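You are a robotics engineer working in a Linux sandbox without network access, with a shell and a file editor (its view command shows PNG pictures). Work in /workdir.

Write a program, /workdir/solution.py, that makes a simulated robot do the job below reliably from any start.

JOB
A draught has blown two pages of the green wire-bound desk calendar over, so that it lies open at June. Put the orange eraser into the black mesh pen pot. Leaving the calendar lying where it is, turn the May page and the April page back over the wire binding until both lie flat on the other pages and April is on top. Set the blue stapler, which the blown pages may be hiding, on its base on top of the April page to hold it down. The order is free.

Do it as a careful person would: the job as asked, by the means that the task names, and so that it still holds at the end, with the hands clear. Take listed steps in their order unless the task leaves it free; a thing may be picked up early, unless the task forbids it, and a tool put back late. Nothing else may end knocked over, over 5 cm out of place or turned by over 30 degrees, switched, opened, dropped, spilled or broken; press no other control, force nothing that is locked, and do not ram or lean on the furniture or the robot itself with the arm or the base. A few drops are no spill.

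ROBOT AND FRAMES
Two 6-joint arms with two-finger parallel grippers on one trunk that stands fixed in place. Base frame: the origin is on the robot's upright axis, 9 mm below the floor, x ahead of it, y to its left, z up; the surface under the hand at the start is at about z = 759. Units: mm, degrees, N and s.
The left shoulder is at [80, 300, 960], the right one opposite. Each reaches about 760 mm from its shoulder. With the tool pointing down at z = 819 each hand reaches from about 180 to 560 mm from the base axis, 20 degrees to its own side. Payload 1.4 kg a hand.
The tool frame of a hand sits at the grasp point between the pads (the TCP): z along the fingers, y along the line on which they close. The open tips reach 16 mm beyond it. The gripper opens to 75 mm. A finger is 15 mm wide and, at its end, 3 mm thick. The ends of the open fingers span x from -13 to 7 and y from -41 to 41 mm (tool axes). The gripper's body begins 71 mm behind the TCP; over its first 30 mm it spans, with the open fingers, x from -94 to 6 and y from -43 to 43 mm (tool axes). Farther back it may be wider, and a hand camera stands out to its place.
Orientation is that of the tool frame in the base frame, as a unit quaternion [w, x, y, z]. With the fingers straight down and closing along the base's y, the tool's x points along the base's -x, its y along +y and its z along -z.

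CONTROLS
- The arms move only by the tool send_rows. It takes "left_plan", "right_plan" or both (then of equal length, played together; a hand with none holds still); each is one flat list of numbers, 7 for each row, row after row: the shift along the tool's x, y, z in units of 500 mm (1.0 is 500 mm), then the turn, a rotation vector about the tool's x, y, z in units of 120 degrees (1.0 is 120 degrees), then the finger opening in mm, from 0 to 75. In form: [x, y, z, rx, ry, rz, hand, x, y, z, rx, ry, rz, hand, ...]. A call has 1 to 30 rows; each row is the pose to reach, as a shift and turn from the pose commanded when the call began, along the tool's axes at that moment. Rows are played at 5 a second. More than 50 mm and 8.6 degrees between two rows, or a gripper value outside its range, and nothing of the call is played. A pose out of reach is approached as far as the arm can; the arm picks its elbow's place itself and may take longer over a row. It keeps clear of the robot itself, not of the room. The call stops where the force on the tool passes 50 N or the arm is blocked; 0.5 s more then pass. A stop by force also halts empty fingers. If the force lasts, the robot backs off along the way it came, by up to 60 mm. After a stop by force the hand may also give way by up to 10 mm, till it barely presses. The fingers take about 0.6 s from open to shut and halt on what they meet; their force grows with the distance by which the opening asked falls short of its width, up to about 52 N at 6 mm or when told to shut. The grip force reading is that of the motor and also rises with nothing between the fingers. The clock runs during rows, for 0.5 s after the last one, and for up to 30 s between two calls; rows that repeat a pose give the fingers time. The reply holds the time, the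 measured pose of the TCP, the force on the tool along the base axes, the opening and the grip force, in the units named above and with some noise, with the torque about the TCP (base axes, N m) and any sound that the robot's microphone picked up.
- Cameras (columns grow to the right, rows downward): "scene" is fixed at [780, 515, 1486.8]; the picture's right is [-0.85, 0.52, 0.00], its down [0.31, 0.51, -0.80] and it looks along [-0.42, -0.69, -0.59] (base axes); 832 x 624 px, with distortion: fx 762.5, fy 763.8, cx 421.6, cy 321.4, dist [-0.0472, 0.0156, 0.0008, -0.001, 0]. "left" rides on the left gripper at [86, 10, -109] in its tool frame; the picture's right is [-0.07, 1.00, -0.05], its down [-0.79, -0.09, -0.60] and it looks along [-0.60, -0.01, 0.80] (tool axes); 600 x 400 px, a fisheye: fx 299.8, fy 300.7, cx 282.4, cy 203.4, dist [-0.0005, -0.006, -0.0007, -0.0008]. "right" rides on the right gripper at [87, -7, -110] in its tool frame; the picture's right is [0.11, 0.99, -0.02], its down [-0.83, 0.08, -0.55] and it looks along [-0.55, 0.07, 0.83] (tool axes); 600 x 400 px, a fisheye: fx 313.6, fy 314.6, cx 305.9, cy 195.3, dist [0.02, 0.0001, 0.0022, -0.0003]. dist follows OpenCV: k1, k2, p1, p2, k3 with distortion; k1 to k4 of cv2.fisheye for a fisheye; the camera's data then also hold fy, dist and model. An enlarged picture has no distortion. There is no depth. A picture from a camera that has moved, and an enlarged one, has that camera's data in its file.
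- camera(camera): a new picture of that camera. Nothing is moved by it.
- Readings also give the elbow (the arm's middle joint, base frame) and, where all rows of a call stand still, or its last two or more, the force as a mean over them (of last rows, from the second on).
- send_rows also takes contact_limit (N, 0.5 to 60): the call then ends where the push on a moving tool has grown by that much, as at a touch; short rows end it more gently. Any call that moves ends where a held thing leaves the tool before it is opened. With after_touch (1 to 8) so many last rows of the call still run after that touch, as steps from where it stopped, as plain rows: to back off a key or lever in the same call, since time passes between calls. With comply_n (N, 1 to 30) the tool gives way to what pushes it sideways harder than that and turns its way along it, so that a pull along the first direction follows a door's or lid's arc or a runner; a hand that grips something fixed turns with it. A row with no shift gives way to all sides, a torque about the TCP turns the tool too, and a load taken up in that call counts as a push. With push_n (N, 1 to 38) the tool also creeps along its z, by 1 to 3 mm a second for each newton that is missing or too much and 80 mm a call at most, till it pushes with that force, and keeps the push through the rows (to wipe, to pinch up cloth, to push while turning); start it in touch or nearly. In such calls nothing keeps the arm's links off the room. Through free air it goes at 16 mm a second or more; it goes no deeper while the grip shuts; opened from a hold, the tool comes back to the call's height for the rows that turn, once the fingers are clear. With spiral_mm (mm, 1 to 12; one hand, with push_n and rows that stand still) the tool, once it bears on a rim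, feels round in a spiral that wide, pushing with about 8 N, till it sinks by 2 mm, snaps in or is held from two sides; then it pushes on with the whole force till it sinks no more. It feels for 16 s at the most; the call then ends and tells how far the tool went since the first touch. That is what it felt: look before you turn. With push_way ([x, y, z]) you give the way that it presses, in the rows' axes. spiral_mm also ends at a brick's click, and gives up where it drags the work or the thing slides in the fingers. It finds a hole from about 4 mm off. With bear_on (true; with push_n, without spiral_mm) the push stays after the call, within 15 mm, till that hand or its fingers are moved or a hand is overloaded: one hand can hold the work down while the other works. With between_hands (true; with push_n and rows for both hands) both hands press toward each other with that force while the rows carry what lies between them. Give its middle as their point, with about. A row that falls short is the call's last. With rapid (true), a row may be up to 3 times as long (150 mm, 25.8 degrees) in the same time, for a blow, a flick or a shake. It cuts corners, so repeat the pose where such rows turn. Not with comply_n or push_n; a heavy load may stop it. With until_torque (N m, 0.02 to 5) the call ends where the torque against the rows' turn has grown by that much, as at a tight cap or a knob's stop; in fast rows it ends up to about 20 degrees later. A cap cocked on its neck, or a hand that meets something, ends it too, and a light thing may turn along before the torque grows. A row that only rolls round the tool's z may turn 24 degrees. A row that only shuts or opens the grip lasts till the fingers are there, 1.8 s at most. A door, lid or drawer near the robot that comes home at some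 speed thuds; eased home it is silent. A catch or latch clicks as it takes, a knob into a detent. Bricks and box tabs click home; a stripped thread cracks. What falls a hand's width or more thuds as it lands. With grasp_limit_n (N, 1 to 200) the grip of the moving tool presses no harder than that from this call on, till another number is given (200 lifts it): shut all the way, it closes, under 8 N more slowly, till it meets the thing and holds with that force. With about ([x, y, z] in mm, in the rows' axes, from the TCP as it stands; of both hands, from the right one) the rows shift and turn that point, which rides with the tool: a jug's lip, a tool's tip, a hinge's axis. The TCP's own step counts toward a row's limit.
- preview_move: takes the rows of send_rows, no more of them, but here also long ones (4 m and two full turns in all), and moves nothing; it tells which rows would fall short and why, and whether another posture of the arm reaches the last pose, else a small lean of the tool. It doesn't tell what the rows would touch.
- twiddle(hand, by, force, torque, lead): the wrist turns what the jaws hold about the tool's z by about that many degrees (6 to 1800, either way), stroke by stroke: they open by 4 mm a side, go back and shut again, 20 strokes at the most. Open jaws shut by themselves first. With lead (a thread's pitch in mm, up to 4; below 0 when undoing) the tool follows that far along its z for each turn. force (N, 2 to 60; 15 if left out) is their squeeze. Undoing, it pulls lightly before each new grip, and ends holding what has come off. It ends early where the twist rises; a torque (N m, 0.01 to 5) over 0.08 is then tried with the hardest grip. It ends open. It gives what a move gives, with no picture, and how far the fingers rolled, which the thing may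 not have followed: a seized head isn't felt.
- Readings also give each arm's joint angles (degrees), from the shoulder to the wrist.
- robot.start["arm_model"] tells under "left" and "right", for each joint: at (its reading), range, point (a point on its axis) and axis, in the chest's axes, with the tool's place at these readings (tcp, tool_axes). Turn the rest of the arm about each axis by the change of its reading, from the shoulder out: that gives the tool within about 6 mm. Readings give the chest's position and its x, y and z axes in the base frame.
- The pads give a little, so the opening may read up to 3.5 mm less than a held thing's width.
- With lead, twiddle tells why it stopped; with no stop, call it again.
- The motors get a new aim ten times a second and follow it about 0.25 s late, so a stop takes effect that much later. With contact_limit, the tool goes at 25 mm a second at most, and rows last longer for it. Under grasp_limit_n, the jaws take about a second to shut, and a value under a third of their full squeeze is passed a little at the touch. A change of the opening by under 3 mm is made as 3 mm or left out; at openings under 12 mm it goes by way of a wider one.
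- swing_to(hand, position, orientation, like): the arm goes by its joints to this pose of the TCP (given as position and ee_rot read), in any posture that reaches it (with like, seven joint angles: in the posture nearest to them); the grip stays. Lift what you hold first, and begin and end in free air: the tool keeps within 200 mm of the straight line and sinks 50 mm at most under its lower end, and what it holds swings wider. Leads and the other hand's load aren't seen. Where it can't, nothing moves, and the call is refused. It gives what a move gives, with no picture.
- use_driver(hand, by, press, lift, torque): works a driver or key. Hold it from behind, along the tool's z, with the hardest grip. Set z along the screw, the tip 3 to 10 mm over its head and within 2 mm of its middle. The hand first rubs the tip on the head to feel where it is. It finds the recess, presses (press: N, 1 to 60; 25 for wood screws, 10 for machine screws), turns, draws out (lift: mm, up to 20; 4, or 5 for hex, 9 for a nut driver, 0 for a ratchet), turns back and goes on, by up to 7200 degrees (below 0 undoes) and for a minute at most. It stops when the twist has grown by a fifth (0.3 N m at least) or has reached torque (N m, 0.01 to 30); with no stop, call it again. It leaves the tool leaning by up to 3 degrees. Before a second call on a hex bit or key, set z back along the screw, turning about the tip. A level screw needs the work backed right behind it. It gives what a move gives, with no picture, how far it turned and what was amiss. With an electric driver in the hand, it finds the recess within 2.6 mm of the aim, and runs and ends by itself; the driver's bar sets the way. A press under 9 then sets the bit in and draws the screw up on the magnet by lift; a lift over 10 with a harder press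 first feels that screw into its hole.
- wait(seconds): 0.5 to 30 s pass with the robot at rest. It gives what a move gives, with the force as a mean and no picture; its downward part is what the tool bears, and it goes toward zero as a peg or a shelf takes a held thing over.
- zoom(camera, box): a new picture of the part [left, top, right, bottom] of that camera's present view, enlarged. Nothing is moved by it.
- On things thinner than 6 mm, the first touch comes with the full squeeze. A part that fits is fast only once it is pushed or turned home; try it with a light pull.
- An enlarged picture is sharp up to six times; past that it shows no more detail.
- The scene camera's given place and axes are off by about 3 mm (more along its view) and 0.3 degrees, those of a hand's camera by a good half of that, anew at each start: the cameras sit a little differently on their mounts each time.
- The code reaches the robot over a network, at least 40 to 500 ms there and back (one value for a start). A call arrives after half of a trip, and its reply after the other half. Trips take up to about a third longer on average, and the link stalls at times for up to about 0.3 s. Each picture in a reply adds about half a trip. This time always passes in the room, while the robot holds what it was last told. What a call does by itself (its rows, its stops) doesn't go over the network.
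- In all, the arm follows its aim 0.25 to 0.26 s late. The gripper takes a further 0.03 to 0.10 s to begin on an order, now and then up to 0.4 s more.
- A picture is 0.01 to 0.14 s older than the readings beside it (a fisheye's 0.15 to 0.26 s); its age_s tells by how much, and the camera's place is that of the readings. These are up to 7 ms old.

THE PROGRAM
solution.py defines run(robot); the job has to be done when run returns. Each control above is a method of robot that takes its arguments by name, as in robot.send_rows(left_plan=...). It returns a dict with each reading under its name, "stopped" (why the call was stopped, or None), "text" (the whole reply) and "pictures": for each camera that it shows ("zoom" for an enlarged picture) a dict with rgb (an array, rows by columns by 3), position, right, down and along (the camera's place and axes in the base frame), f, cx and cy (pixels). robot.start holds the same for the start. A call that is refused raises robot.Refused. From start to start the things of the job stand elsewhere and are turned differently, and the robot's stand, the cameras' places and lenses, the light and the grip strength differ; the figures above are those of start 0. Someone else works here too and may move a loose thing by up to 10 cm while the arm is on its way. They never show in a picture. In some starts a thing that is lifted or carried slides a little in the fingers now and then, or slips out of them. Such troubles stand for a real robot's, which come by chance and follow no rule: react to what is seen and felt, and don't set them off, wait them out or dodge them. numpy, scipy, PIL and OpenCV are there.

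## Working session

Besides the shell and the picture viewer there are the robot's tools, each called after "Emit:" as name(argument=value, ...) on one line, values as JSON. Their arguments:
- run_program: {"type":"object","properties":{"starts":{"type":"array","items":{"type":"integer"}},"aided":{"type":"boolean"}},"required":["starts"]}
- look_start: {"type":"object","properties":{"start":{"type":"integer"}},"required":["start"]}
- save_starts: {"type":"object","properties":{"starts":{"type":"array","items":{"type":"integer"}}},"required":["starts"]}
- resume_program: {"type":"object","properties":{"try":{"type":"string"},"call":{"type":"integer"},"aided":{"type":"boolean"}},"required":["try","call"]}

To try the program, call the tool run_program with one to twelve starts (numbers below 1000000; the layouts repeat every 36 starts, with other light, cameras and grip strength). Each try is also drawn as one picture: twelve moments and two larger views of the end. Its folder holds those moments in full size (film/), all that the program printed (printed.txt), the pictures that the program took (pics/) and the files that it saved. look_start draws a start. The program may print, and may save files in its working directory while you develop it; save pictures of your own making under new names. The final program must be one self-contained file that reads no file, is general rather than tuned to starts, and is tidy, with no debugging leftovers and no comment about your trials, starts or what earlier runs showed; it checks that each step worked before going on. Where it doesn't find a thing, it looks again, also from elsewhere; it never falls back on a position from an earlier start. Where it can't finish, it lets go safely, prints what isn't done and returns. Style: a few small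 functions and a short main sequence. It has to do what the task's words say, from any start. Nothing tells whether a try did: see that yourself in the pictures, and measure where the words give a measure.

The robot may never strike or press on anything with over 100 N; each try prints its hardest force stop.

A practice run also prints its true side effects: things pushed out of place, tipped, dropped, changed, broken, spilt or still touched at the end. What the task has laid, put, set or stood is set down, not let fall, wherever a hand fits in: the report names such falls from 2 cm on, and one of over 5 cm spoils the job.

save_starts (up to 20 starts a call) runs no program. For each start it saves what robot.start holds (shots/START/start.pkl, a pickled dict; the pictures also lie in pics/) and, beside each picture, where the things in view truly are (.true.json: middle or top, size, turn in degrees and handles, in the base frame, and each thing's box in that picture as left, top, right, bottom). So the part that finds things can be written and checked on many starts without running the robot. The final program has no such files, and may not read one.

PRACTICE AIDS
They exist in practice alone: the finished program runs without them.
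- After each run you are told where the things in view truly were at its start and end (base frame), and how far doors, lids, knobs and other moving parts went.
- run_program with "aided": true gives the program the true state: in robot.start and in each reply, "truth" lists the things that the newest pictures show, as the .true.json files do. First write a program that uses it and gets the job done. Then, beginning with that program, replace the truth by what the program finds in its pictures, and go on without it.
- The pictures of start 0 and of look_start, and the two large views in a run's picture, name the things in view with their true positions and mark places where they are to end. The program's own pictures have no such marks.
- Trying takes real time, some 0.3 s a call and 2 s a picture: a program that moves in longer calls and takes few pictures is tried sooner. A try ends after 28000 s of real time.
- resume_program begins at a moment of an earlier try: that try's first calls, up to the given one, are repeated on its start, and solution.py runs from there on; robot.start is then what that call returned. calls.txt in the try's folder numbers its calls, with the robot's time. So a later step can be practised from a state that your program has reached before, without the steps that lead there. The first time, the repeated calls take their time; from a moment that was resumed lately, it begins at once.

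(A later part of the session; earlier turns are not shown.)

Emit:
run_program(starts=[252,253,254,255,256,257,258,259,260,261,262,263])

```text
start 252: the program ran to its end; ended at 167 s after 101 calls; force stops 0; side effects: none; picture: runs/040_start252/film.png
truly, at the start (base frame, mm): eraser middle [529.0, -116.0, 775.0], turned -5.0 degrees; pen pot middle [475.0, -262.0, 810.0], turned -95.0 degrees; april page middle [432.0, -37.0, 808.0], turned to 140.9 degrees (shut 0.0, open 335.0); may page middle [432.0, -37.0, 808.0], turned to 140.8 degrees (shut 0.0, open 335.0); stapler middle [395.0, -43.0, 776.0], turned -104.0 degrees; desk calendar middle [567.0, -49.0, 763.0], turned 85.0 degrees; sparkling water bottle middle [575.0, 233.0, 865.0], turned -176.0 degrees; lid middle [575.0, 233.0, 969.0], turned -176.0 degrees; sparkling water bottle middle [642.0, -330.0, 865.0], turned 53.0 degrees; lid middle [642.0, -330.0, 969.0], turned 53.0 degrees; stapler arm middle [394.0, -44.0, 803.0], turned to -0.0 degrees (shut 0.0, open 9.0); hole punch lever middle [526.0, -580.0, 815.0], turned to -0.0 degrees (shut 0.0, open 16.0); june page middle [553.0, -48.0, 768.0], turned to 0.2 degrees (shut 0.0, open 335.0); july page middle [553.0, -48.0, 768.0], turned to 0.2 degrees (shut 0.0, open 335.0); august page middle [553.0, -48.0, 768.0], turned to 0.1 degrees (shut 0.0, open 335.0); september page middle [553.0, -48.0, 767.0], turned to 0.1 degrees (shut 0.0, open 335.0)
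truly, at the end (base frame, mm): eraser middle [488.0, -273.0, 769.0], turned -24.0 degrees; pen pot middle [491.0, -267.0, 810.0], turned -93.0 degrees; april page middle [553.0, -48.0, 768.0], turned to 0.1 degrees (shut 0.0, open 335.0); may page middle [553.0, -48.0, 768.0], turned to 0.1 degrees (shut 0.0, open 335.0); stapler middle [551.0, -53.0, 785.0], turned -96.0 degrees; desk calendar middle [567.0, -49.0, 763.0], turned 85.0 degrees; lid middle [575.0, 233.0, 969.0], turned -176.0 degrees; sparkling water bottle middle [575.0, 233.0, 865.0], turned -176.0 degrees; lid middle [642.0, -330.0, 969.0], turned 53.0 degrees; sparkling water bottle middle [642.0, -330.0, 865.0], turned 53.0 degrees; stapler arm middle [551.0, -54.0, 812.0], turned to -0.0 degrees (shut 0.0, open 9.0); hole punch lever middle [526.0, -580.0, 815.0], turned to -0.0 degrees (shut 0.0, open 16.0)
truly, parts that move: april page turns from 0 (shut) to 335 (open) degrees: 140.9 at the start, 0 to 140.9 on the way, 0.1 at the end; may page turns from 0 (shut) to 335 (open) degrees: 140.8 at the start, 0 to 140.9 on the way, 0.1 at the end; stapler arm turns from 0 (shut) to 9 (open) degrees: -0 at the start, -0 to -0 on the way, -0 at the end; hole punch lever turns from 0 (shut) to 16 (open) degrees: -0 at the start, -0 to -0 on the way, -0 at the end; june page turns from 0 (shut) to 335 (open) degrees: 0.2 at the start, 0 to 0.3 on the way, 0.1 at the end; july page turns from 0 (shut) to 335 (open) degrees: 0.2 at the start, 0 to 0.2 on the way, 0.1 at the end; august page turns from 0 (shut) to 335 (open) degrees: 0.1 at the start, 0 to 0.2 on the way, 0.1 at the end; september page turns from 0 (shut) to 335 (open) degrees: 0.1 at the start, 0 to 0.1 on the way, 0 at the end

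start 253: the program ran to its end; ended at 164 s after 103 calls; force stops 0; side effects: none; picture: runs/040_start253/film.png
truly, at the start (base frame, mm): eraser middle [556.0, -159.0, 770.0], turned -5.0 degrees; pen pot middle [504.0, -306.0, 804.0], turned -95.0 degrees; april page middle [453.0, -81.0, 795.0], turned to 148.9 degrees (shut 0.0, open 335.0); may page middle [453.0, -81.0, 796.0], turned to 148.8 degrees (shut 0.0, open 335.0); stapler middle [404.0, -76.0, 770.0], turned -105.0 degrees; desk calendar middle [594.0, -92.0, 759.0], turned 85.0 degrees; stapler arm middle [403.0, -77.0, 796.0], turned to -0.0 degrees (shut 0.0, open 9.0); hole punch lever middle [592.0, -517.0, 808.0], turned to -0.0 degrees (shut 0.0, open 16.0); june page middle [580.0, -91.0, 763.0], turned to 0.2 degrees (shut 0.0, open 335.0); july page middle [580.0, -91.0, 763.0], turned to 0.2 degrees (shut 0.0, open 335.0); august page middle [580.0, -91.0, 763.0], turned to 0.1 degrees (shut 0.0, open 335.0); september page middle [580.0, -91.0, 762.0], turned to 0.1 degrees (shut 0.0, open 335.0); october page middle [580.0, -91.0, 762.0], turned to 0.1 degrees (shut 0.0, open 335.0); november page middle [580.0, -91.0, 762.0], turned to 0.0 degrees (shut 0.0, open 335.0); december page middle [580.0, -91.0, 761.0], turned to -0.0 degrees (shut 0.0, open 335.0); january page middle [580.0, -91.0, 756.0], turned to 360.0 degrees (shut 0.0, open 335.0)
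truly, at the end (base frame, mm): eraser middle [508.0, -304.0, 764.0], turned 141.0 degrees; pen pot middle [505.0, -307.0, 804.0], turned -95.0 degrees; april page middle [582.0, -94.0, 764.0], turned to 0.1 degrees (shut 0.0, open 335.0); may page middle [582.0, -94.0, 763.0], turned to 0.1 degrees (shut 0.0, open 335.0); stapler middle [588.0, -95.0, 780.0], turned -116.0 degrees; desk calendar middle [596.0, -95.0, 759.0], turned 86.0 degrees; stapler arm middle [588.0, -96.0, 805.0], turned to -0.0 degrees (shut 0.0, open 9.0); hole punch lever middle [592.0, -517.0, 808.0], turned to -0.0 degrees (shut 0.0, open 16.0)
truly, parts that move: april page turns from 0 (shut) to 335 (open) degrees: 148.9 at the start, 0.1 to 149.5 on the way, 0.1 at the end; may page turns from 0 (shut) to 335 (open) degrees: 148.8 at the start, 0.1 to 149.5 on the way, 0.1 at the end; stapler arm turns from 0 (shut) to 9 (open) degrees: -0 at the start, -0 to -0 on the way, -0 at the end; hole punch lever turns from 0 (shut) to 16 (open) degrees: -0 at the start, -0 to -0 on the way, -0 at the end; june page turns from 0 (shut) to 335 (open) degrees: 0.2 at the start, 0.1 to 0.3 on the way, 0.1 at the end; july page turns from 0 (shut) to 335 (open) degrees: 0.2 at the start, 0.1 to 0.2 on the way, 0.1 at the end; august page turns from 0 (shut) to 335 (open) degrees: 0.1 at the start, 0.1 to 0.2 on the way, 0.1 at the end; september page turns from 0 (shut) to 335 (open) degrees: 0.1 at the start, 0 to 0.1 on the way, 0 at the end

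start 254: the program ran to its end; ended at 188 s after 111 calls; force stops 0; side effects: none; picture: runs/040_start254/film.png
truly, at the start (base frame, mm): eraser middle [610.0, 58.0, 770.0], turned 3.0 degrees; pen pot middle [578.0, -94.0, 804.0], turned -87.0 degrees; april page middle [497.0, 122.0, 794.0], turned to 150.4 degrees (shut 0.0, open 335.0); may page middle [498.0, 122.0, 794.0], turned to 150.3 degrees (shut 0.0, open 335.0); stapler middle [446.0, 127.0, 771.0], turned -91.0 degrees; desk calendar middle [640.0, 129.0, 759.0], turned 93.0 degrees; stapler arm middle [446.0, 126.0, 797.0], turned to -0.0 degrees (shut 0.0, open 9.0); pen middle [489.0, -539.0, 759.0], turned -7.0 degrees; hole punch lever middle [686.0, -338.0, 809.0], turned to -0.0 degrees (shut 0.0, open 16.0); june page middle [626.0, 129.0, 763.0], turned to 0.2 degrees (shut 0.0, open 335.0); july page middle [626.0, 129.0, 763.0], turned to 0.2 degrees (shut 0.0, open 335.0); august page middle [626.0, 129.0, 763.0], turned to 0.1 degrees (shut 0.0, open 335.0); september page middle [626.0, 129.0, 762.0], turned to 0.1 degrees (shut 0.0, open 335.0); october page middle [626.0, 129.0, 762.0], turned to 0.1 degrees (shut 0.0, open 335.0); november page middle [626.0, 129.0, 762.0], turned to 0.0 degrees (shut 0.0, open 335.0); pen middle [451.0, -586.0, 759.0], turned 8.0 degrees
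truly, at the end (base frame, mm): eraser middle [577.0, -91.0, 764.0], turned 22.0 degrees; pen pot middle [577.0, -94.0, 804.0], turned -87.0 degrees; april page middle [630.0, 125.0, 763.0], turned to 0.1 degrees (shut 0.0, open 335.0); stapler middle [636.0, 108.0, 780.0], turned -56.0 degrees; desk calendar middle [644.0, 126.0, 758.0], turned 94.0 degrees; pen middle [489.0, -539.0, 759.0], turned -7.0 degrees; pen middle [451.0, -586.0, 759.0], turned 8.0 degrees
truly, parts that move: april page turns from 0 (shut) to 335 (open) degrees: 150.4 at the start, 0.1 to 150.4 on the way, 0.1 at the end; may page turns from 0 (shut) to 335 (open) degrees: 150.3 at the start, 0.1 to 150.4 on the way, 0.1 at the end; stapler arm turns from 0 (shut) to 9 (open) degrees: -0 at the start, -0 to -0 on the way, -0 at the end; hole punch lever turns from 0 (shut) to 16 (open) degrees: -0 at the start, -0 to -0 on the way, -0 at the end; june page turns from 0 (shut) to 335 (open) degrees: 0.2 at the start, 0.1 to 0.3 on the way, 0.1 at the end; july page turns from 0 (shut) to 335 (open) degrees: 0.2 at the start, 0.1 to 0.2 on the way, 0.1 at the end; august page turns from 0 (shut) to 335 (open) degrees: 0.1 at the start, 0 to 0.2 on the way, 0.1 at the end; september page turns from 0 (shut) to 335 (open) degrees: 0.1 at the start, 0 to 0.1 on the way, 0 at the end

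start 255: the program ran to its end; ended at 164 s after 98 calls; force stops 0; side effects: none; picture: runs/040_start255/film.png
truly, at the start (base frame, mm): eraser middle [458.0, -34.0, 768.0], turned -3.0 degrees; pen pot middle [410.0, -182.0, 802.0], turned -93.0 degrees; april page middle [355.0, 41.0, 798.0], turned to 144.2 degrees (shut 0.0, open 335.0); may page middle [356.0, 41.0, 798.0], turned to 144.2 degrees (shut 0.0, open 335.0); stapler middle [320.0, 38.0, 768.0], turned -104.0 degrees; desk calendar middle [494.0, 34.0, 757.0], turned 87.0 degrees; hole punch lever middle [459.0, -411.0, 806.0], turned to -0.0 degrees (shut 0.0, open 16.0); hole punch middle [467.0, -415.0, 770.0], turned -117.0 degrees; stapler arm middle [320.0, 37.0, 792.0], turned to -0.0 degrees (shut 0.0, open 9.0); june page middle [480.0, 35.0, 761.0], turned to 0.2 degrees (shut 0.0, open 335.0); july page middle [480.0, 35.0, 761.0], turned to 0.2 degrees (shut 0.0, open 335.0); august page middle [480.0, 35.0, 761.0], turned to 0.1 degrees (shut 0.0, open 335.0); september page middle [480.0, 35.0, 760.0], turned to 0.1 degrees (shut 0.0, open 335.0); october page middle [480.0, 35.0, 760.0], turned to 0.1 degrees (shut 0.0, open 335.0); november page middle [480.0, 35.0, 760.0], turned to 0.0 degrees (shut 0.0, open 335.0); december page middle [480.0, 35.0, 759.0], turned to -0.0 degrees (shut 0.0, open 335.0)
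truly, at the end (base frame, mm): eraser middle [422.0, -173.0, 787.0], turned -162.0 degrees; pen pot middle [411.0, -182.0, 802.0], turned -93.0 degrees; april page middle [480.0, 35.0, 762.0], turned to 0.1 degrees (shut 0.0, open 335.0); may page middle [480.0, 35.0, 762.0], turned to 0.1 degrees (shut 0.0, open 335.0); stapler middle [483.0, 29.0, 777.0], turned -94.0 degrees; desk calendar middle [494.0, 34.0, 757.0], turned 87.0 degrees; hole punch lever middle [459.0, -411.0, 806.0], turned to -0.0 degrees (shut 0.0, open 16.0); hole punch middle [467.0, -415.0, 770.0], turned -117.0 degrees; stapler arm middle [484.0, 28.0, 801.0], turned to -0.0 degrees (shut 0.0, open 9.0); pen middle [279.0, -616.0, 757.0], turned -13.0 degrees; june page middle [480.0, 35.0, 761.0], turned to 0.1 degrees (shut 0.0, open 335.0); july page middle [480.0, 35.0, 761.0], turned to 0.1 degrees (shut 0.0, open 335.0); august page middle [480.0, 35.0, 761.0], turned to 0.1 degrees (shut 0.0, open 335.0); september page middle [480.0, 35.0, 760.0], turned to 0.1 degrees (shut 0.0, open 335.0); october page middle [480.0, 35.0, 760.0], turned to 0.0 degrees (shut 0.0, open 335.0); november page middle [480.0, 35.0, 760.0], turned to 0.0 degrees (shut 0.0, open 335.0)
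truly, parts that move: april page turns from 0 (shut) to 335 (open) degrees: 144.2 at the start, 0.1 to 144.4 on the way, 0.1 at the end; may page turns from 0 (shut) to 335 (open) degrees: 144.2 at the start, 0.1 to 144.3 on the way, 0.1 at the end; hole punch lever turns from 0 (shut) to 16 (open) degrees: -0 at the start, -0 to -0 on the way, -0 at the end; stapler arm turns from 0 (shut) to 9 (open) degrees: -0 at the start, -0 to -0 on the way, -0 at the end; june page turns from 0 (shut) to 335 (open) degrees: 0.2 at the start, 0.1 to 0.3 on the way, 0.1 at the end; july page turns from 0 (shut) to 335 (open) degrees: 0.2 at the start, 0 to 0.2 on the way, 0.1 at the end; august page turns from 0 (shut) to 335 (open) degrees: 0.1 at the start, 0 to 0.2 on the way, 0.1 at the end; september page turns from 0 (shut) to 335 (open) degrees: 0.1 at the start, 0 to 0.1 on the way, 0.1 at the end

start 256: the program ran to its end; ended at 215 s after 106 calls; force stops 0; side effects: none; picture: runs/040_start256/film.png
truly, at the start (base frame, mm): eraser middle [616.0, 45.0, 775.0], turned 4.0 degrees; pen pot middle [586.0, -107.0, 805.0], turned -86.0 degrees; april page middle [506.0, 108.0, 805.0], turned to 144.2 degrees (shut 0.0, open 335.0); may page middle [506.0, 108.0, 806.0], turned to 144.1 degrees (shut 0.0, open 335.0); stapler middle [474.0, 103.0, 777.0], turned -70.0 degrees; desk calendar middle [644.0, 117.0, 764.0], turned 94.0 degrees; glue stick middle [530.0, -303.0, 808.0], turned -88.0 degrees; lid middle [571.0, 325.0, 913.0], turned -103.0 degrees; coffee jar middle [571.0, 325.0, 841.0], turned -103.0 degrees; stapler arm middle [474.0, 102.0, 803.0], turned to -0.0 degrees (shut 0.0, open 9.0); hole punch lever middle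 [664.0, -367.0, 815.0], turned to -0.0 degrees (shut 0.0, open 16.0); pen middle [506.0, -553.0, 765.0], turned -6.0 degrees; hole punch middle [669.0, -358.0, 778.0], turned -32.0 degrees; june page middle [630.0, 117.0, 769.0], turned to 0.2 degrees (shut 0.0, open 335.0); july page middle [630.0, 117.0, 769.0], turned to 0.2 degrees (shut 0.0, open 335.0); august page middle [630.0, 117.0, 768.0], turned to 0.1 degrees (shut 0.0, open 335.0)
truly, at the end (base frame, mm): eraser middle [588.0, -108.0, 769.0], turned -33.0 degrees; pen pot middle [586.0, -107.0, 805.0], turned -86.0 degrees; april page middle [638.0, 111.0, 769.0], turned to 0.1 degrees (shut 0.0, open 335.0); may page middle [638.0, 111.0, 769.0], turned to 0.1 degrees (shut 0.0, open 335.0); stapler middle [640.0, 87.0, 786.0], turned -55.0 degrees; desk calendar middle [652.0, 113.0, 764.0], turned 96.0 degrees; lid middle [571.0, 325.0, 913.0], turned -103.0 degrees; glue stick middle [530.0, -303.0, 808.0], turned -88.0 degrees; coffee jar middle [571.0, 325.0, 841.0], turned -103.0 degrees; pen middle [506.0, -553.0, 765.0], turned -6.0 degrees; pen middle [469.0, -601.0, 765.0], turned 9.0 degrees; hole punch lever middle [664.0, -367.0, 815.0], turned to -0.0 degrees (shut 0.0, open 16.0)
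truly, parts that move: april page turns from 0 (shut) to 335 (open) degrees: 144.2 at the start, 0.1 to 146 on the way, 0.1 at the end; may page turns from 0 (shut) to 335 (open) degrees: 144.1 at the start, 0.1 to 145.9 on the way, 0.1 at the end; stapler arm turns from 0 (shut) to 9 (open) degrees: -0 at the start, -0 to 0.2 on the way, -0 at the end; hole punch lever turns from 0 (shut) to 16 (open) degrees: -0 at the start, -0 to -0 on the way, -0 at the end; june page turns from 0 (shut) to 335 (open) degrees: 0.2 at the start, 0.1 to 0.3 on the way, 0.1 at the end; july page turns from 0 (shut) to 335 (open) degrees: 0.2 at the start, 0 to 0.2 on the way, 0.1 at the end; august page turns from 0 (shut) to 335 (open) degrees: 0.1 at the start, 0 to 0.2 on the way, 0.1 at the end; september page turns from 0 (shut) to 335 (open) degrees: 0.1 at the start, 0 to 0.1 on the way, 0 at the end

start 257: the program ran to its end; ended at 176 s after 102 calls; force stops 0; side effects: none; picture: runs/040_start257/film.png
truly, at the start (base frame, mm): eraser middle [537.0, -61.0, 772.0], turned -4.0 degrees; pen pot middle [486.0, -208.0, 805.0], turned -94.0 degrees; april page middle [437.0, 16.0, 802.0], turned to 144.1 degrees (shut 0.0, open 335.0); may page middle [437.0, 16.0, 802.0], turned to 144.0 degrees (shut 0.0, open 335.0); stapler middle [401.0, 29.0, 774.0], turned -96.0 degrees; desk calendar middle [575.0, 6.0, 761.0], turned 86.0 degrees; glue bottle middle [669.0, -283.0, 844.0], turned -147.0 degrees; stapler arm middle [401.0, 27.0, 800.0], turned to -0.0 degrees (shut 0.0, open 9.0); hole punch lever middle [634.0, -454.0, 813.0], turned to -0.0 degrees (shut 0.0, open 16.0); hole punch middle [644.0, -453.0, 775.0], turned -86.0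 degrees; june page middle [561.0, 7.0, 766.0], turned to 0.2 degrees (shut 0.0, open 335.0); july page middle [561.0, 7.0, 765.0], turned to 0.2 degrees (shut 0.0, open 335.0); august page middle [561.0, 7.0, 765.0], turned to 0.1 degrees (shut 0.0, open 335.0); september page middle [561.0, 7.0, 765.0], turned to 0.1 degrees (shut 0.0, open 335.0); october page middle [561.0, 7.0, 764.0], turned to 0.1 degrees (shut 0.0, open 335.0); november page middle [561.0, 7.0, 764.0], turned to 0.0 degrees (shut 0.0, open 335.0)
truly, at the end (base frame, mm): eraser middle [500.0, -198.0, 791.0], turned -75.0 degrees; pen pot middle [487.0, -210.0, 805.0], turned -94.0 degrees; april page middle [561.0, 7.0, 766.0], turned to 0.1 degrees (shut 0.0, open 335.0); may page middle [561.0, 7.0, 766.0], turned to 0.1 degrees (shut 0.0, open 335.0); stapler middle [568.0, 8.0, 783.0], turned -125.0 degrees; desk calendar middle [575.0, 6.0, 761.0], turned 86.0 degrees; pen middle [344.0, -639.0, 762.0], turned -14.0 degrees
truly, parts that move: april page turns from 0 (shut) to 335 (open) degrees: 144.1 at the start, 0 to 144.1 on the way, 0.1 at the end; may page turns from 0 (shut) to 335 (open) degrees: 144 at the start, 0 to 144.1 on the way, 0.1 at the end; stapler arm turns from 0 (shut) to 9 (open) degrees: -0 at the start, -0 to -0 on the way, -0 at the end; hole punch lever turns from 0 (shut) to 16 (open) degrees: -0 at the start, -0 to -0 on the way, -0 at the end; june page turns from 0 (shut) to 335 (open) degrees: 0.2 at the start, 0 to 0.3 on the way, 0.1 at the end; july page turns from 0 (shut) to 335 (open) degrees: 0.2 at the start, 0 to 0.2 on the way, 0.1 at the end; august page turns from 0 (shut) to 335 (open) degrees: 0.1 at the start, 0 to 0.2 on the way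, 0.1 at the end; september page turns from 0 (shut) to 335 (open) degrees: 0.1 at the start, 0 to 0.1 on the way, 0 at the end

start 258: the program ran to its end; ended at 195 s after 113 calls; force stops 0; side effects: none; picture: runs/040_start258/film.png
truly, at the start (base frame, mm): eraser middle [587.0, 56.0, 758.0], turned -1.0 degrees; pen pot middle [544.0, -93.0, 793.0], turned -91.0 degrees; april page middle [481.0, 128.0, 786.0], turned to 146.1 degrees (shut 0.0, open 335.0); may page middle [481.0, 128.0, 786.0], turned to 146.1 degrees (shut 0.0, open 335.0); stapler middle [448.0, 119.0, 758.0], turned -77.0 degrees; desk calendar middle [620.0, 126.0, 746.0], turned 89.0 degrees; glue bottle middle [548.0, -266.0, 829.0], turned 152.0 degrees; hole punch lever middle [594.0, -382.0, 799.0], turned to -0.0 degrees (shut 0.0, open 16.0); hole punch middle [604.0, -381.0, 761.0], turned -83.0 degrees; pen middle [427.0, -531.0, 747.0], turned -11.0 degrees; lid middle [447.0, 339.0, 952.0], turned 54.0 degrees; pen middle [387.0, -576.0, 747.0], turned 4.0 degrees; stapler arm middle [448.0, 118.0, 784.0], turned to -0.0 degrees (shut 0.0, open 9.0); sparkling water bottle middle [447.0, 339.0, 848.0], turned 54.0 degrees; highlighter middle [402.0, -649.0, 751.0], turned 24.0 degrees; sticky notes middle [608.0, -639.0, 747.0], turned 126.0 degrees
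truly, at the end (base frame, mm): eraser middle [541.0, -93.0, 752.0], turned 60.0 degrees; pen pot middle [542.0, -91.0, 793.0], turned -90.0 degrees; april page middle [611.0, 126.0, 751.0], turned to 0.1 degrees (shut 0.0, open 335.0); may page middle [611.0, 126.0, 751.0], turned to 0.1 degrees (shut 0.0, open 335.0); stapler middle [609.0, 121.0, 768.0], turned -60.0 degrees; desk calendar middle [625.0, 126.0, 746.0], turned 90.0 degrees; lid middle [447.0, 339.0, 952.0], turned 54.0 degrees; sparkling water bottle middle [447.0, 339.0, 848.0], turned 54.0 degrees; glue bottle middle [548.0, -266.0, 829.0], turned 152.0 degrees; pen middle [427.0, -531.0, 747.0], turned -11.0 degrees; hole punch lever middle [594.0, -382.0, 799.0], turned to -0.0 degrees (shut 0.0, open 16.0); pen middle [387.0, -576.0, 747.0], turned 4.0 degrees; stapler arm middle [610.0, 120.0, 794.0], turned to -0.0 degrees (shut 0.0, open 9.0); hole punch middle [604.0, -381.0, 761.0], turned -83.0 degrees; june page middle [611.0, 126.0, 751.0], turned to 0.1 degrees (shut 0.0, open 335.0); july page middle [611.0, 126.0, 751.0], turned to 0.1 degrees (shut 0.0, open 335.0)
truly, parts that move: april page turns from 0 (shut) to 335 (open) degrees: 146.1 at the start, 0.1 to 147.4 on the way, 0.1 at the end; may page turns from 0 (shut) to 335 (open) degrees: 146.1 at the start, 0.1 to 147.3 on the way, 0.1 at the end; hole punch lever turns from 0 (shut) to 16 (open) degrees: -0 at the start, -0 to -0 on the way, -0 at the end; stapler arm turns from 0 (shut) to 9 (open) degrees: -0 at the start, -0 to -0 on the way, -0 at the end; june page turns from 0 (shut) to 335 (open) degrees: 0.2 at the start, 0.1 to 0.3 on the way, 0.1 at the end; july page turns from 0 (shut) to 335 (open) degrees: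 0.2 at the start, 0 to 0.2 on the way, 0.1 at the end; august page turns from 0 (shut) to 335 (open) degrees: 0.1 at the start, 0 to 0.2 on the way, 0.1 at the end; september page turns from 0 (shut) to 335 (open) degrees: 0.1 at the start, 0 to 0.1 on the way, 0 at the end

start 259: the program ran to its end; ended at 159 s after 102 calls; force stops 0; side effects: none; picture: runs/040_start259/film.png
truly, at the start (base frame, mm): eraser middle [515.0, -80.0, 768.0], turned 1.0 degrees; pen pot middle [476.0, -231.0, 802.0], turned -89.0 degrees; april page middle [403.0, -11.0, 790.0], turned to 152.7 degrees (shut 0.0, open 335.0); may page middle [403.0, -11.0, 790.0], turned to 152.7 degrees (shut 0.0, open 335.0); stapler middle [356.0, -4.0, 769.0], turned -80.0 degrees; desk calendar middle [546.0, -10.0, 757.0], turned 91.0 degrees; glue stick middle [595.0, -358.0, 801.0], turned 162.0 degrees; hole punch lever middle [524.0, -478.0, 811.0], turned to -0.0 degrees (shut 0.0, open 16.0); sparkling water bottle middle [641.0, 262.0, 859.0], turned -58.0 degrees; lid middle [641.0, 262.0, 963.0], turned -58.0 degrees; hole punch middle [535.0, -479.0, 772.0], turned -97.0 degrees; stapler arm middle [356.0, -5.0, 794.0], turned to -0.0 degrees (shut 0.0, open 9.0); june page middle [532.0, -10.0, 762.0], turned to 0.2 degrees (shut 0.0, open 335.0); july page middle [532.0, -10.0, 762.0], turned to 0.2 degrees (shut 0.0, open 335.0); august page middle [532.0, -10.0, 762.0], turned to 0.1 degrees (shut 0.0, open 335.0); september page middle [532.0, -10.0, 761.0], turned to 0.1 degrees (shut 0.0, open 335.0)
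truly, at the end (base frame, mm): eraser middle [479.0, -235.0, 763.0], turned -167.0 degrees; pen pot middle [478.0, -232.0, 802.0], turned -89.0 degrees; april page middle [534.0, -6.0, 762.0], turned to 0.1 degrees (shut 0.0, open 335.0); may page middle [534.0, -6.0, 762.0], turned to 0.1 degrees (shut 0.0, open 335.0); stapler middle [541.0, -5.0, 778.0], turned -100.0 degrees; desk calendar middle [548.0, -6.0, 757.0], turned 90.0 degrees; lid middle [641.0, 262.0, 963.0], turned -58.0 degrees; hole punch lever middle [524.0, -478.0, 811.0], turned to -0.0 degrees (shut 0.0, open 16.0); glue stick middle [595.0, -358.0, 801.0], turned 162.0 degrees; sparkling water bottle middle [641.0, 262.0, 859.0], turned -58.0 degrees; hole punch middle [535.0, -479.0, 772.0], turned -97.0 degrees; stapler arm middle [541.0, -6.0, 803.0], turned to -0.0 degrees (shut 0.0, open 9.0)
truly, parts that move: april page turns from 0 (shut) to 335 (open) degrees: 152.7 at the start, 0.1 to 153.2 on the way, 0.1 at the end; may page turns from 0 (shut) to 335 (open) degrees: 152.7 at the start, 0.1 to 153.1 on the way, 0.1 at the end; hole punch lever turns from 0 (shut) to 16 (open) degrees: -0 at the start, -0 to -0 on the way, -0 at the end; stapler arm turns from 0 (shut) to 9 (open) degrees: -0 at the start, -0 to -0 on the way, -0 at the end; june page turns from 0 (shut) to 335 (open) degrees: 0.2 at the start, 0.1 to 0.3 on the way, 0.1 at the end; july page turns from 0 (shut) to 335 (open) degrees: 0.2 at the start, 0.1 to 0.2 on the way, 0.1 at the end; august page turns from 0 (shut) to 335 (open) degrees: 0.1 at the start, 0 to 0.2 on the way, 0.1 at the end; september page turns from 0 (shut) to 335 (open) degrees: 0.1 at the start, 0 to 0.1 on the way, 0 at the end

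start 260: the program ran to its end; ended at 196 s after 103 calls; force stops 0; side effects: none; picture: runs/040_start260/film.png
truly, at the start (base frame, mm): eraser middle [589.0, -27.0, 758.0], turned -7.0 degrees; pen pot middle [532.0, -172.0, 788.0], turned -97.0 degrees; april page middle [489.0, 55.0, 784.0], turned to 148.9 degrees (shut 0.0, open 335.0); may page middle [489.0, 55.0, 784.0], turned to 148.8 degrees (shut 0.0, open 335.0); stapler middle [459.0, 52.0, 757.0], turned -88.0 degrees; desk calendar middle [629.0, 39.0, 747.0], turned 83.0 degrees; lid middle [449.0, 314.0, 953.0], turned -138.0 degrees; sparkling water bottle middle [449.0, 314.0, 849.0], turned -138.0 degrees; stapler arm middle [460.0, 50.0, 781.0], turned to -0.0 degrees (shut 0.0, open 9.0); glue bottle middle [436.0, -356.0, 830.0], turned 9.0 degrees; lid middle [661.0, 307.0, 896.0], turned 124.0 degrees; june page middle [615.0, 40.0, 752.0], turned to 0.2 degrees (shut 0.0, open 335.0); july page middle [615.0, 40.0, 752.0], turned to 0.2 degrees (shut 0.0, open 335.0); august page middle [615.0, 40.0, 751.0], turned to 0.1 degrees (shut 0.0, open 335.0); september page middle [615.0, 40.0, 751.0], turned to 0.1 degrees (shut 0.0, open 335.0); october page middle [615.0, 40.0, 751.0], turned to 0.1 degrees (shut 0.0, open 335.0)
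truly, at the end (base frame, mm): eraser middle [530.0, -170.0, 757.0], turned -25.0 degrees; pen pot middle [531.0, -171.0, 789.0], turned -96.0 degrees; april page middle [617.0, 41.0, 752.0], turned to 0.2 degrees (shut 0.0, open 335.0); may page middle [617.0, 41.0, 752.0], turned to 0.1 degrees (shut 0.0, open 335.0); stapler middle [615.0, 43.0, 767.0], turned -127.0 degrees; desk calendar middle [631.0, 40.0, 747.0], turned 83.0 degrees; lid middle [449.0, 314.0, 953.0], turned -138.0 degrees; sparkling water bottle middle [449.0, 314.0, 849.0], turned -138.0 degrees; glue bottle middle [436.0, -356.0, 830.0], turned 9.0 degrees; lid middle [661.0, 307.0, 896.0], turned 124.0 degrees; pen middle [372.0, -596.0, 748.0], turned -17.0 degrees; coffee jar middle [661.0, 307.0, 824.0], turned 124.0 degrees; hole punch lever middle [655.0, -395.0, 799.0], turned to -0.0 degrees (shut 0.0, open 16.0)
truly, parts that move: april page turns from 0 (shut) to 335 (open) degrees: 148.9 at the start, 0.2 to 148.9 on the way, 0.2 at the end; may page turns from 0 (shut) to 335 (open) degrees: 148.8 at the start, 0.1 to 148.9 on the way, 0.1 at the end; stapler arm turns from 0 (shut) to 9 (open) degrees: -0 at the start, -0 to -0 on the way, -0 at the end; june page turns from 0 (shut) to 335 (open) degrees: 0.2 at the start, 0.1 to 0.3 on the way, 0.1 at the end; july page turns from 0 (shut) to 335 (open) degrees: 0.2 at the start, 0.1 to 0.2 on the way, 0.1 at the end; august page turns from 0 (shut) to 335 (open) degrees: 0.1 at the start, 0.1 to 0.2 on the way, 0.1 at the end; september page turns from 0 (shut) to 335 (open) degrees: 0.1 at the start, 0.1 to 0.1 on the way, 0.1 at the end; october page turns from 0 (shut) to 335 (open) degrees: 0.1 at the start, 0 to 0.1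 on the way, 0 at the end

start 261: the program ran to its end; ended at 187 s after 104 calls; force stops 0; side effects: none; picture: runs/040_start261/film.png
truly, at the start (base frame, mm): eraser middle [606.0, -112.0, 755.0], turned -6.0 degrees; pen pot middle [550.0, -256.0, 786.0], turned -96.0 degrees; may page middle [507.0, -31.0, 784.0], turned to 146.3 degrees (shut 0.0, open 335.0); stapler middle [476.0, -31.0, 756.0], turned -80.0 degrees; desk calendar middle [646.0, -45.0, 745.0], turned 84.0 degrees; stapler arm middle [476.0, -32.0, 781.0], turned to -0.0 degrees (shut 0.0, open 9.0); june page middle [632.0, -44.0, 750.0], turned to 0.2 degrees (shut 0.0, open 335.0); july page middle [632.0, -44.0, 749.0], turned to 0.2 degrees (shut 0.0, open 335.0); august page middle [632.0, -44.0, 749.0], turned to 0.1 degrees (shut 0.0, open 335.0); september page middle [632.0, -44.0, 749.0], turned to 0.1 degrees (shut 0.0, open 335.0); october page middle [632.0, -44.0, 748.0], turned to 0.1 degrees (shut 0.0, open 335.0); november page middle [632.0, -44.0, 748.0], turned to 0.0 degrees (shut 0.0, open 335.0); december page middle [632.0, -44.0, 748.0], turned to -0.0 degrees (shut 0.0, open 335.0); january page middle [632.0, -44.0, 742.0], turned to 360.0 degrees (shut 0.0, open 335.0)
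truly, at the end (base frame, mm): eraser middle [549.0, -247.0, 754.0], turned -4.0 degrees; pen pot middle [550.0, -254.0, 786.0], turned -96.0 degrees; april page middle [633.0, -43.0, 750.0], turned to 0.2 degrees (shut 0.0, open 335.0); may page middle [633.0, -43.0, 750.0], turned to 0.1 degrees (shut 0.0, open 335.0); stapler middle [633.0, -42.0, 766.0], turned -126.0 degrees; desk calendar middle [647.0, -44.0, 745.0], turned 84.0 degrees; hole punch lever middle [581.0, -478.0, 797.0], turned to -0.0 degrees (shut 0.0, open 16.0)
truly, parts that move: may page turns from 0 (shut) to 335 (open) degrees: 146.3 at the start, 0.1 to 146.4 on the way, 0.1 at the end; stapler arm turns from 0 (shut) to 9 (open) degrees: -0 at the start, -0 to -0 on the way, -0 at the end; june page turns from 0 (shut) to 335 (open) degrees: 0.2 at the start, 0.1 to 0.3 on the way, 0.1 at the end; july page turns from 0 (shut) to 335 (open) degrees: 0.2 at the start, 0.1 to 0.2 on the way, 0.1 at the end; august page turns from 0 (shut) to 335 (open) degrees: 0.1 at the start, 0.1 to 0.2 on the way, 0.1 at the end; september page turns from 0 (shut) to 335 (open) degrees: 0.1 at the start, 0 to 0.1 on the way, 0.1 at the end; october page turns from 0 (shut) to 335 (open) degrees: 0.1 at the start, 0 to 0.1 on the way, 0 at the end; november page turns from 0 (shut) to 335 (open) degrees: 0 at the start, 0 to 0 on the way, 0 at the end

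start 262: the program ran to its end; ended at 155 s after 101 calls; force stops 0; side effects: none; picture: runs/040_start262/film.png
truly, at the start (base frame, mm): eraser middle [448.0, -21.0, 755.0], turned -6.0 degrees; pen pot middle [391.0, -166.0, 786.0], turned -96.0 degrees; april page middle [348.0, 60.0, 783.0], turned to 147.4 degrees (shut 0.0, open 335.0); may page middle [348.0, 60.0, 783.0], turned to 147.3 degrees (shut 0.0, open 335.0); stapler middle [307.0, 57.0, 757.0], turned -99.0 degrees; desk calendar middle [488.0, 45.0, 745.0], turned 84.0 degrees; stapler arm middle [307.0, 55.0, 783.0], turned to -0.0 degrees (shut 0.0, open 9.0); june page middle [474.0, 46.0, 750.0], turned to 0.2 degrees (shut 0.0, open 335.0); july page middle [474.0, 46.0, 749.0], turned to 0.2 degrees (shut 0.0, open 335.0); august page middle [474.0, 46.0, 749.0], turned to 0.1 degrees (shut 0.0, open 335.0); september page middle [474.0, 46.0, 749.0], turned to 0.1 degrees (shut 0.0, open 335.0); october page middle [474.0, 46.0, 748.0], turned to 0.1 degrees (shut 0.0, open 335.0); november page middle [474.0, 46.0, 748.0], turned to 0.0 degrees (shut 0.0, open 335.0); december page middle [474.0, 46.0, 748.0], turned to -0.0 degrees (shut 0.0, open 335.0); calendar stand middle [490.0, 45.0, 743.0], turned to -0.0 degrees (shut 0.0, open 24.0); glue stick middle [569.0, 292.0, 789.0], turned -165.0 degrees
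truly, at the end (base frame, mm): eraser middle [397.0, -163.0, 754.0], turned 146.0 degrees; pen pot middle [393.0, -168.0, 786.0], turned -96.0 degrees; april page middle [477.0, 51.0, 750.0], turned to 0.1 degrees (shut 0.0, open 335.0); may page middle [477.0, 51.0, 750.0], turned to 0.1 degrees (shut 0.0, open 335.0); stapler middle [479.0, 50.0, 766.0], turned -97.0 degrees; desk calendar middle [490.0, 49.0, 745.0], turned 83.0 degrees; hole punch lever middle [494.0, -410.0, 794.0], turned to -0.0 degrees (shut 0.0, open 16.0); glue stick middle [569.0, 292.0, 789.0], turned -165.0 degrees; hole punch middle [502.0, -405.0, 758.0], turned -56.0 degrees; stapler arm middle [479.0, 48.0, 792.0], turned to -0.0 degrees (shut 0.0, open 9.0); pen middle [234.0, -591.0, 745.0], turned -16.0 degrees; june page middle [477.0, 51.0, 749.0], turned to 0.1 degrees (shut 0.0, open 335.0); july page middle [476.0, 51.0, 749.0], turned to 0.1 degrees (shut 0.0, open 335.0); august page middle [476.0, 51.0, 749.0], turned to 0.1 degrees (shut 0.0, open 335.0); september page middle [476.0, 51.0, 749.0], turned to 0.0 degrees (shut 0.0, open 335.0); october page middle [476.0, 51.0, 748.0], turned to 0.0 degrees (shut 0.0, open 335.0)
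truly, parts that move: april page turns from 0 (shut) to 335 (open) degrees: 147.4 at the start, 0.1 to 147.9 on the way, 0.1 at the end; may page turns from 0 (shut) to 335 (open) degrees: 147.3 at the start, 0.1 to 147.9 on the way, 0.1 at the end; stapler arm turns from 0 (shut) to 9 (open) degrees: -0 at the start, -0 to -0 on the way, -0 at the end; june page turns from 0 (shut) to 335 (open) degrees: 0.2 at the start, 0.1 to 0.3 on the way, 0.1 at the end; july page turns from 0 (shut) to 335 (open) degrees: 0.2 at the start, 0 to 0.2 on the way, 0.1 at the end; august page turns from 0 (shut) to 335 (open) degrees: 0.1 at the start, 0 to 0.2 on the way, 0.1 at the end; september page turns from 0 (shut) to 335 (open) degrees: 0.1 at the start, 0 to 0.1 on the way, 0 at the end; october page turns from 0 (shut) to 335 (open) degrees: 0.1 at the start, 0 to 0.1 on the way, 0 at the end

start 263: the program ran to its end; ended at 253 s after 130 calls; force stops 0; side effects: none; picture: runs/040_start263/film.png
truly, at the start (base frame, mm): eraser middle [577.0, -64.0, 774.0], turned 4.0 degrees; pen pot middle [548.0, -216.0, 808.0], turned -86.0 degrees; april page middle [462.0, -2.0, 796.0], turned to 151.9 degrees (shut 0.0, open 335.0); may page middle [462.0, -1.0, 796.0], turned to 151.8 degrees (shut 0.0, open 335.0); stapler middle [416.0, 1.0, 774.0], turned -74.0 degrees; desk calendar middle [605.0, 8.0, 763.0], turned 94.0 degrees; stapler arm middle [417.0, 0.0, 800.0], turned to -0.0 degrees (shut 0.0, open 9.0); hole punch lever middle [652.0, -504.0, 813.0], turned to -0.0 degrees (shut 0.0, open 16.0); hole punch middle [661.0, -501.0, 776.0], turned -75.0 degrees; glue bottle middle [742.0, 244.0, 846.0], turned 54.0 degrees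; june page middle [591.0, 7.0, 767.0], turned to 0.2 degrees (shut 0.0, open 335.0); july page middle [591.0, 7.0, 767.0], turned to 0.2 degrees (shut 0.0, open 335.0); august page middle [591.0, 7.0, 767.0], turned to 0.1 degrees (shut 0.0, open 335.0); september page middle [591.0, 7.0, 766.0], turned to 0.1 degrees (shut 0.0, open 335.0); october page middle [591.0, 7.0, 766.0], turned to 0.1 degrees (shut 0.0, open 335.0); calendar stand middle [607.0, 9.0, 761.0], turned to -0.0 degrees (shut 0.0, open 24.0)
truly, at the end (base frame, mm): eraser middle [551.0, -226.0, 774.0], turned -126.0 degrees; pen pot middle [552.0, -223.0, 808.0], turned -82.0 degrees; april page middle [598.0, 14.0, 768.0], turned to 0.1 degrees (shut 0.0, open 335.0); may page middle [598.0, 14.0, 767.0], turned to 0.1 degrees (shut 0.0, open 335.0); stapler middle [600.0, 15.0, 784.0], turned -115.0 degrees; desk calendar middle [612.0, 15.0, 762.0], turned 93.0 degrees
truly, parts that move: april page turns from 0 (shut) to 335 (open) degrees: 151.9 at the start, 0.1 to 152.9 on the way, 0.1 at the end; may page turns from 0 (shut) to 335 (open) degrees: 151.8 at the start, 0.1 to 152.8 on the way, 0.1 at the end; stapler arm turns from 0 (shut) to 9 (open) degrees: -0 at the start, -0 to -0 on the way, -0 at the end; hole punch lever turns from 0 (shut) to 16 (open) degrees: -0 at the start, -0 to -0 on the way, -0 at the end; june page turns from 0 (shut) to 335 (open) degrees: 0.2 at the start, 0.1 to 0.3 on the way, 0.1 at the end; july page turns from 0 (shut) to 335 (open) degrees: 0.2 at the start, 0 to 0.2 on the way, 0.1 at the end; august page turns from 0 (shut) to 335 (open) degrees: 0.1 at the start, 0 to 0.2 on the way, 0.1 at the end; september page turns from 0 (shut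) to 335 (open) degrees: 0.1 at the start, 0 to 0.1 on the way, 0.1 at the end
stuck: the fingers missed the eraser
```

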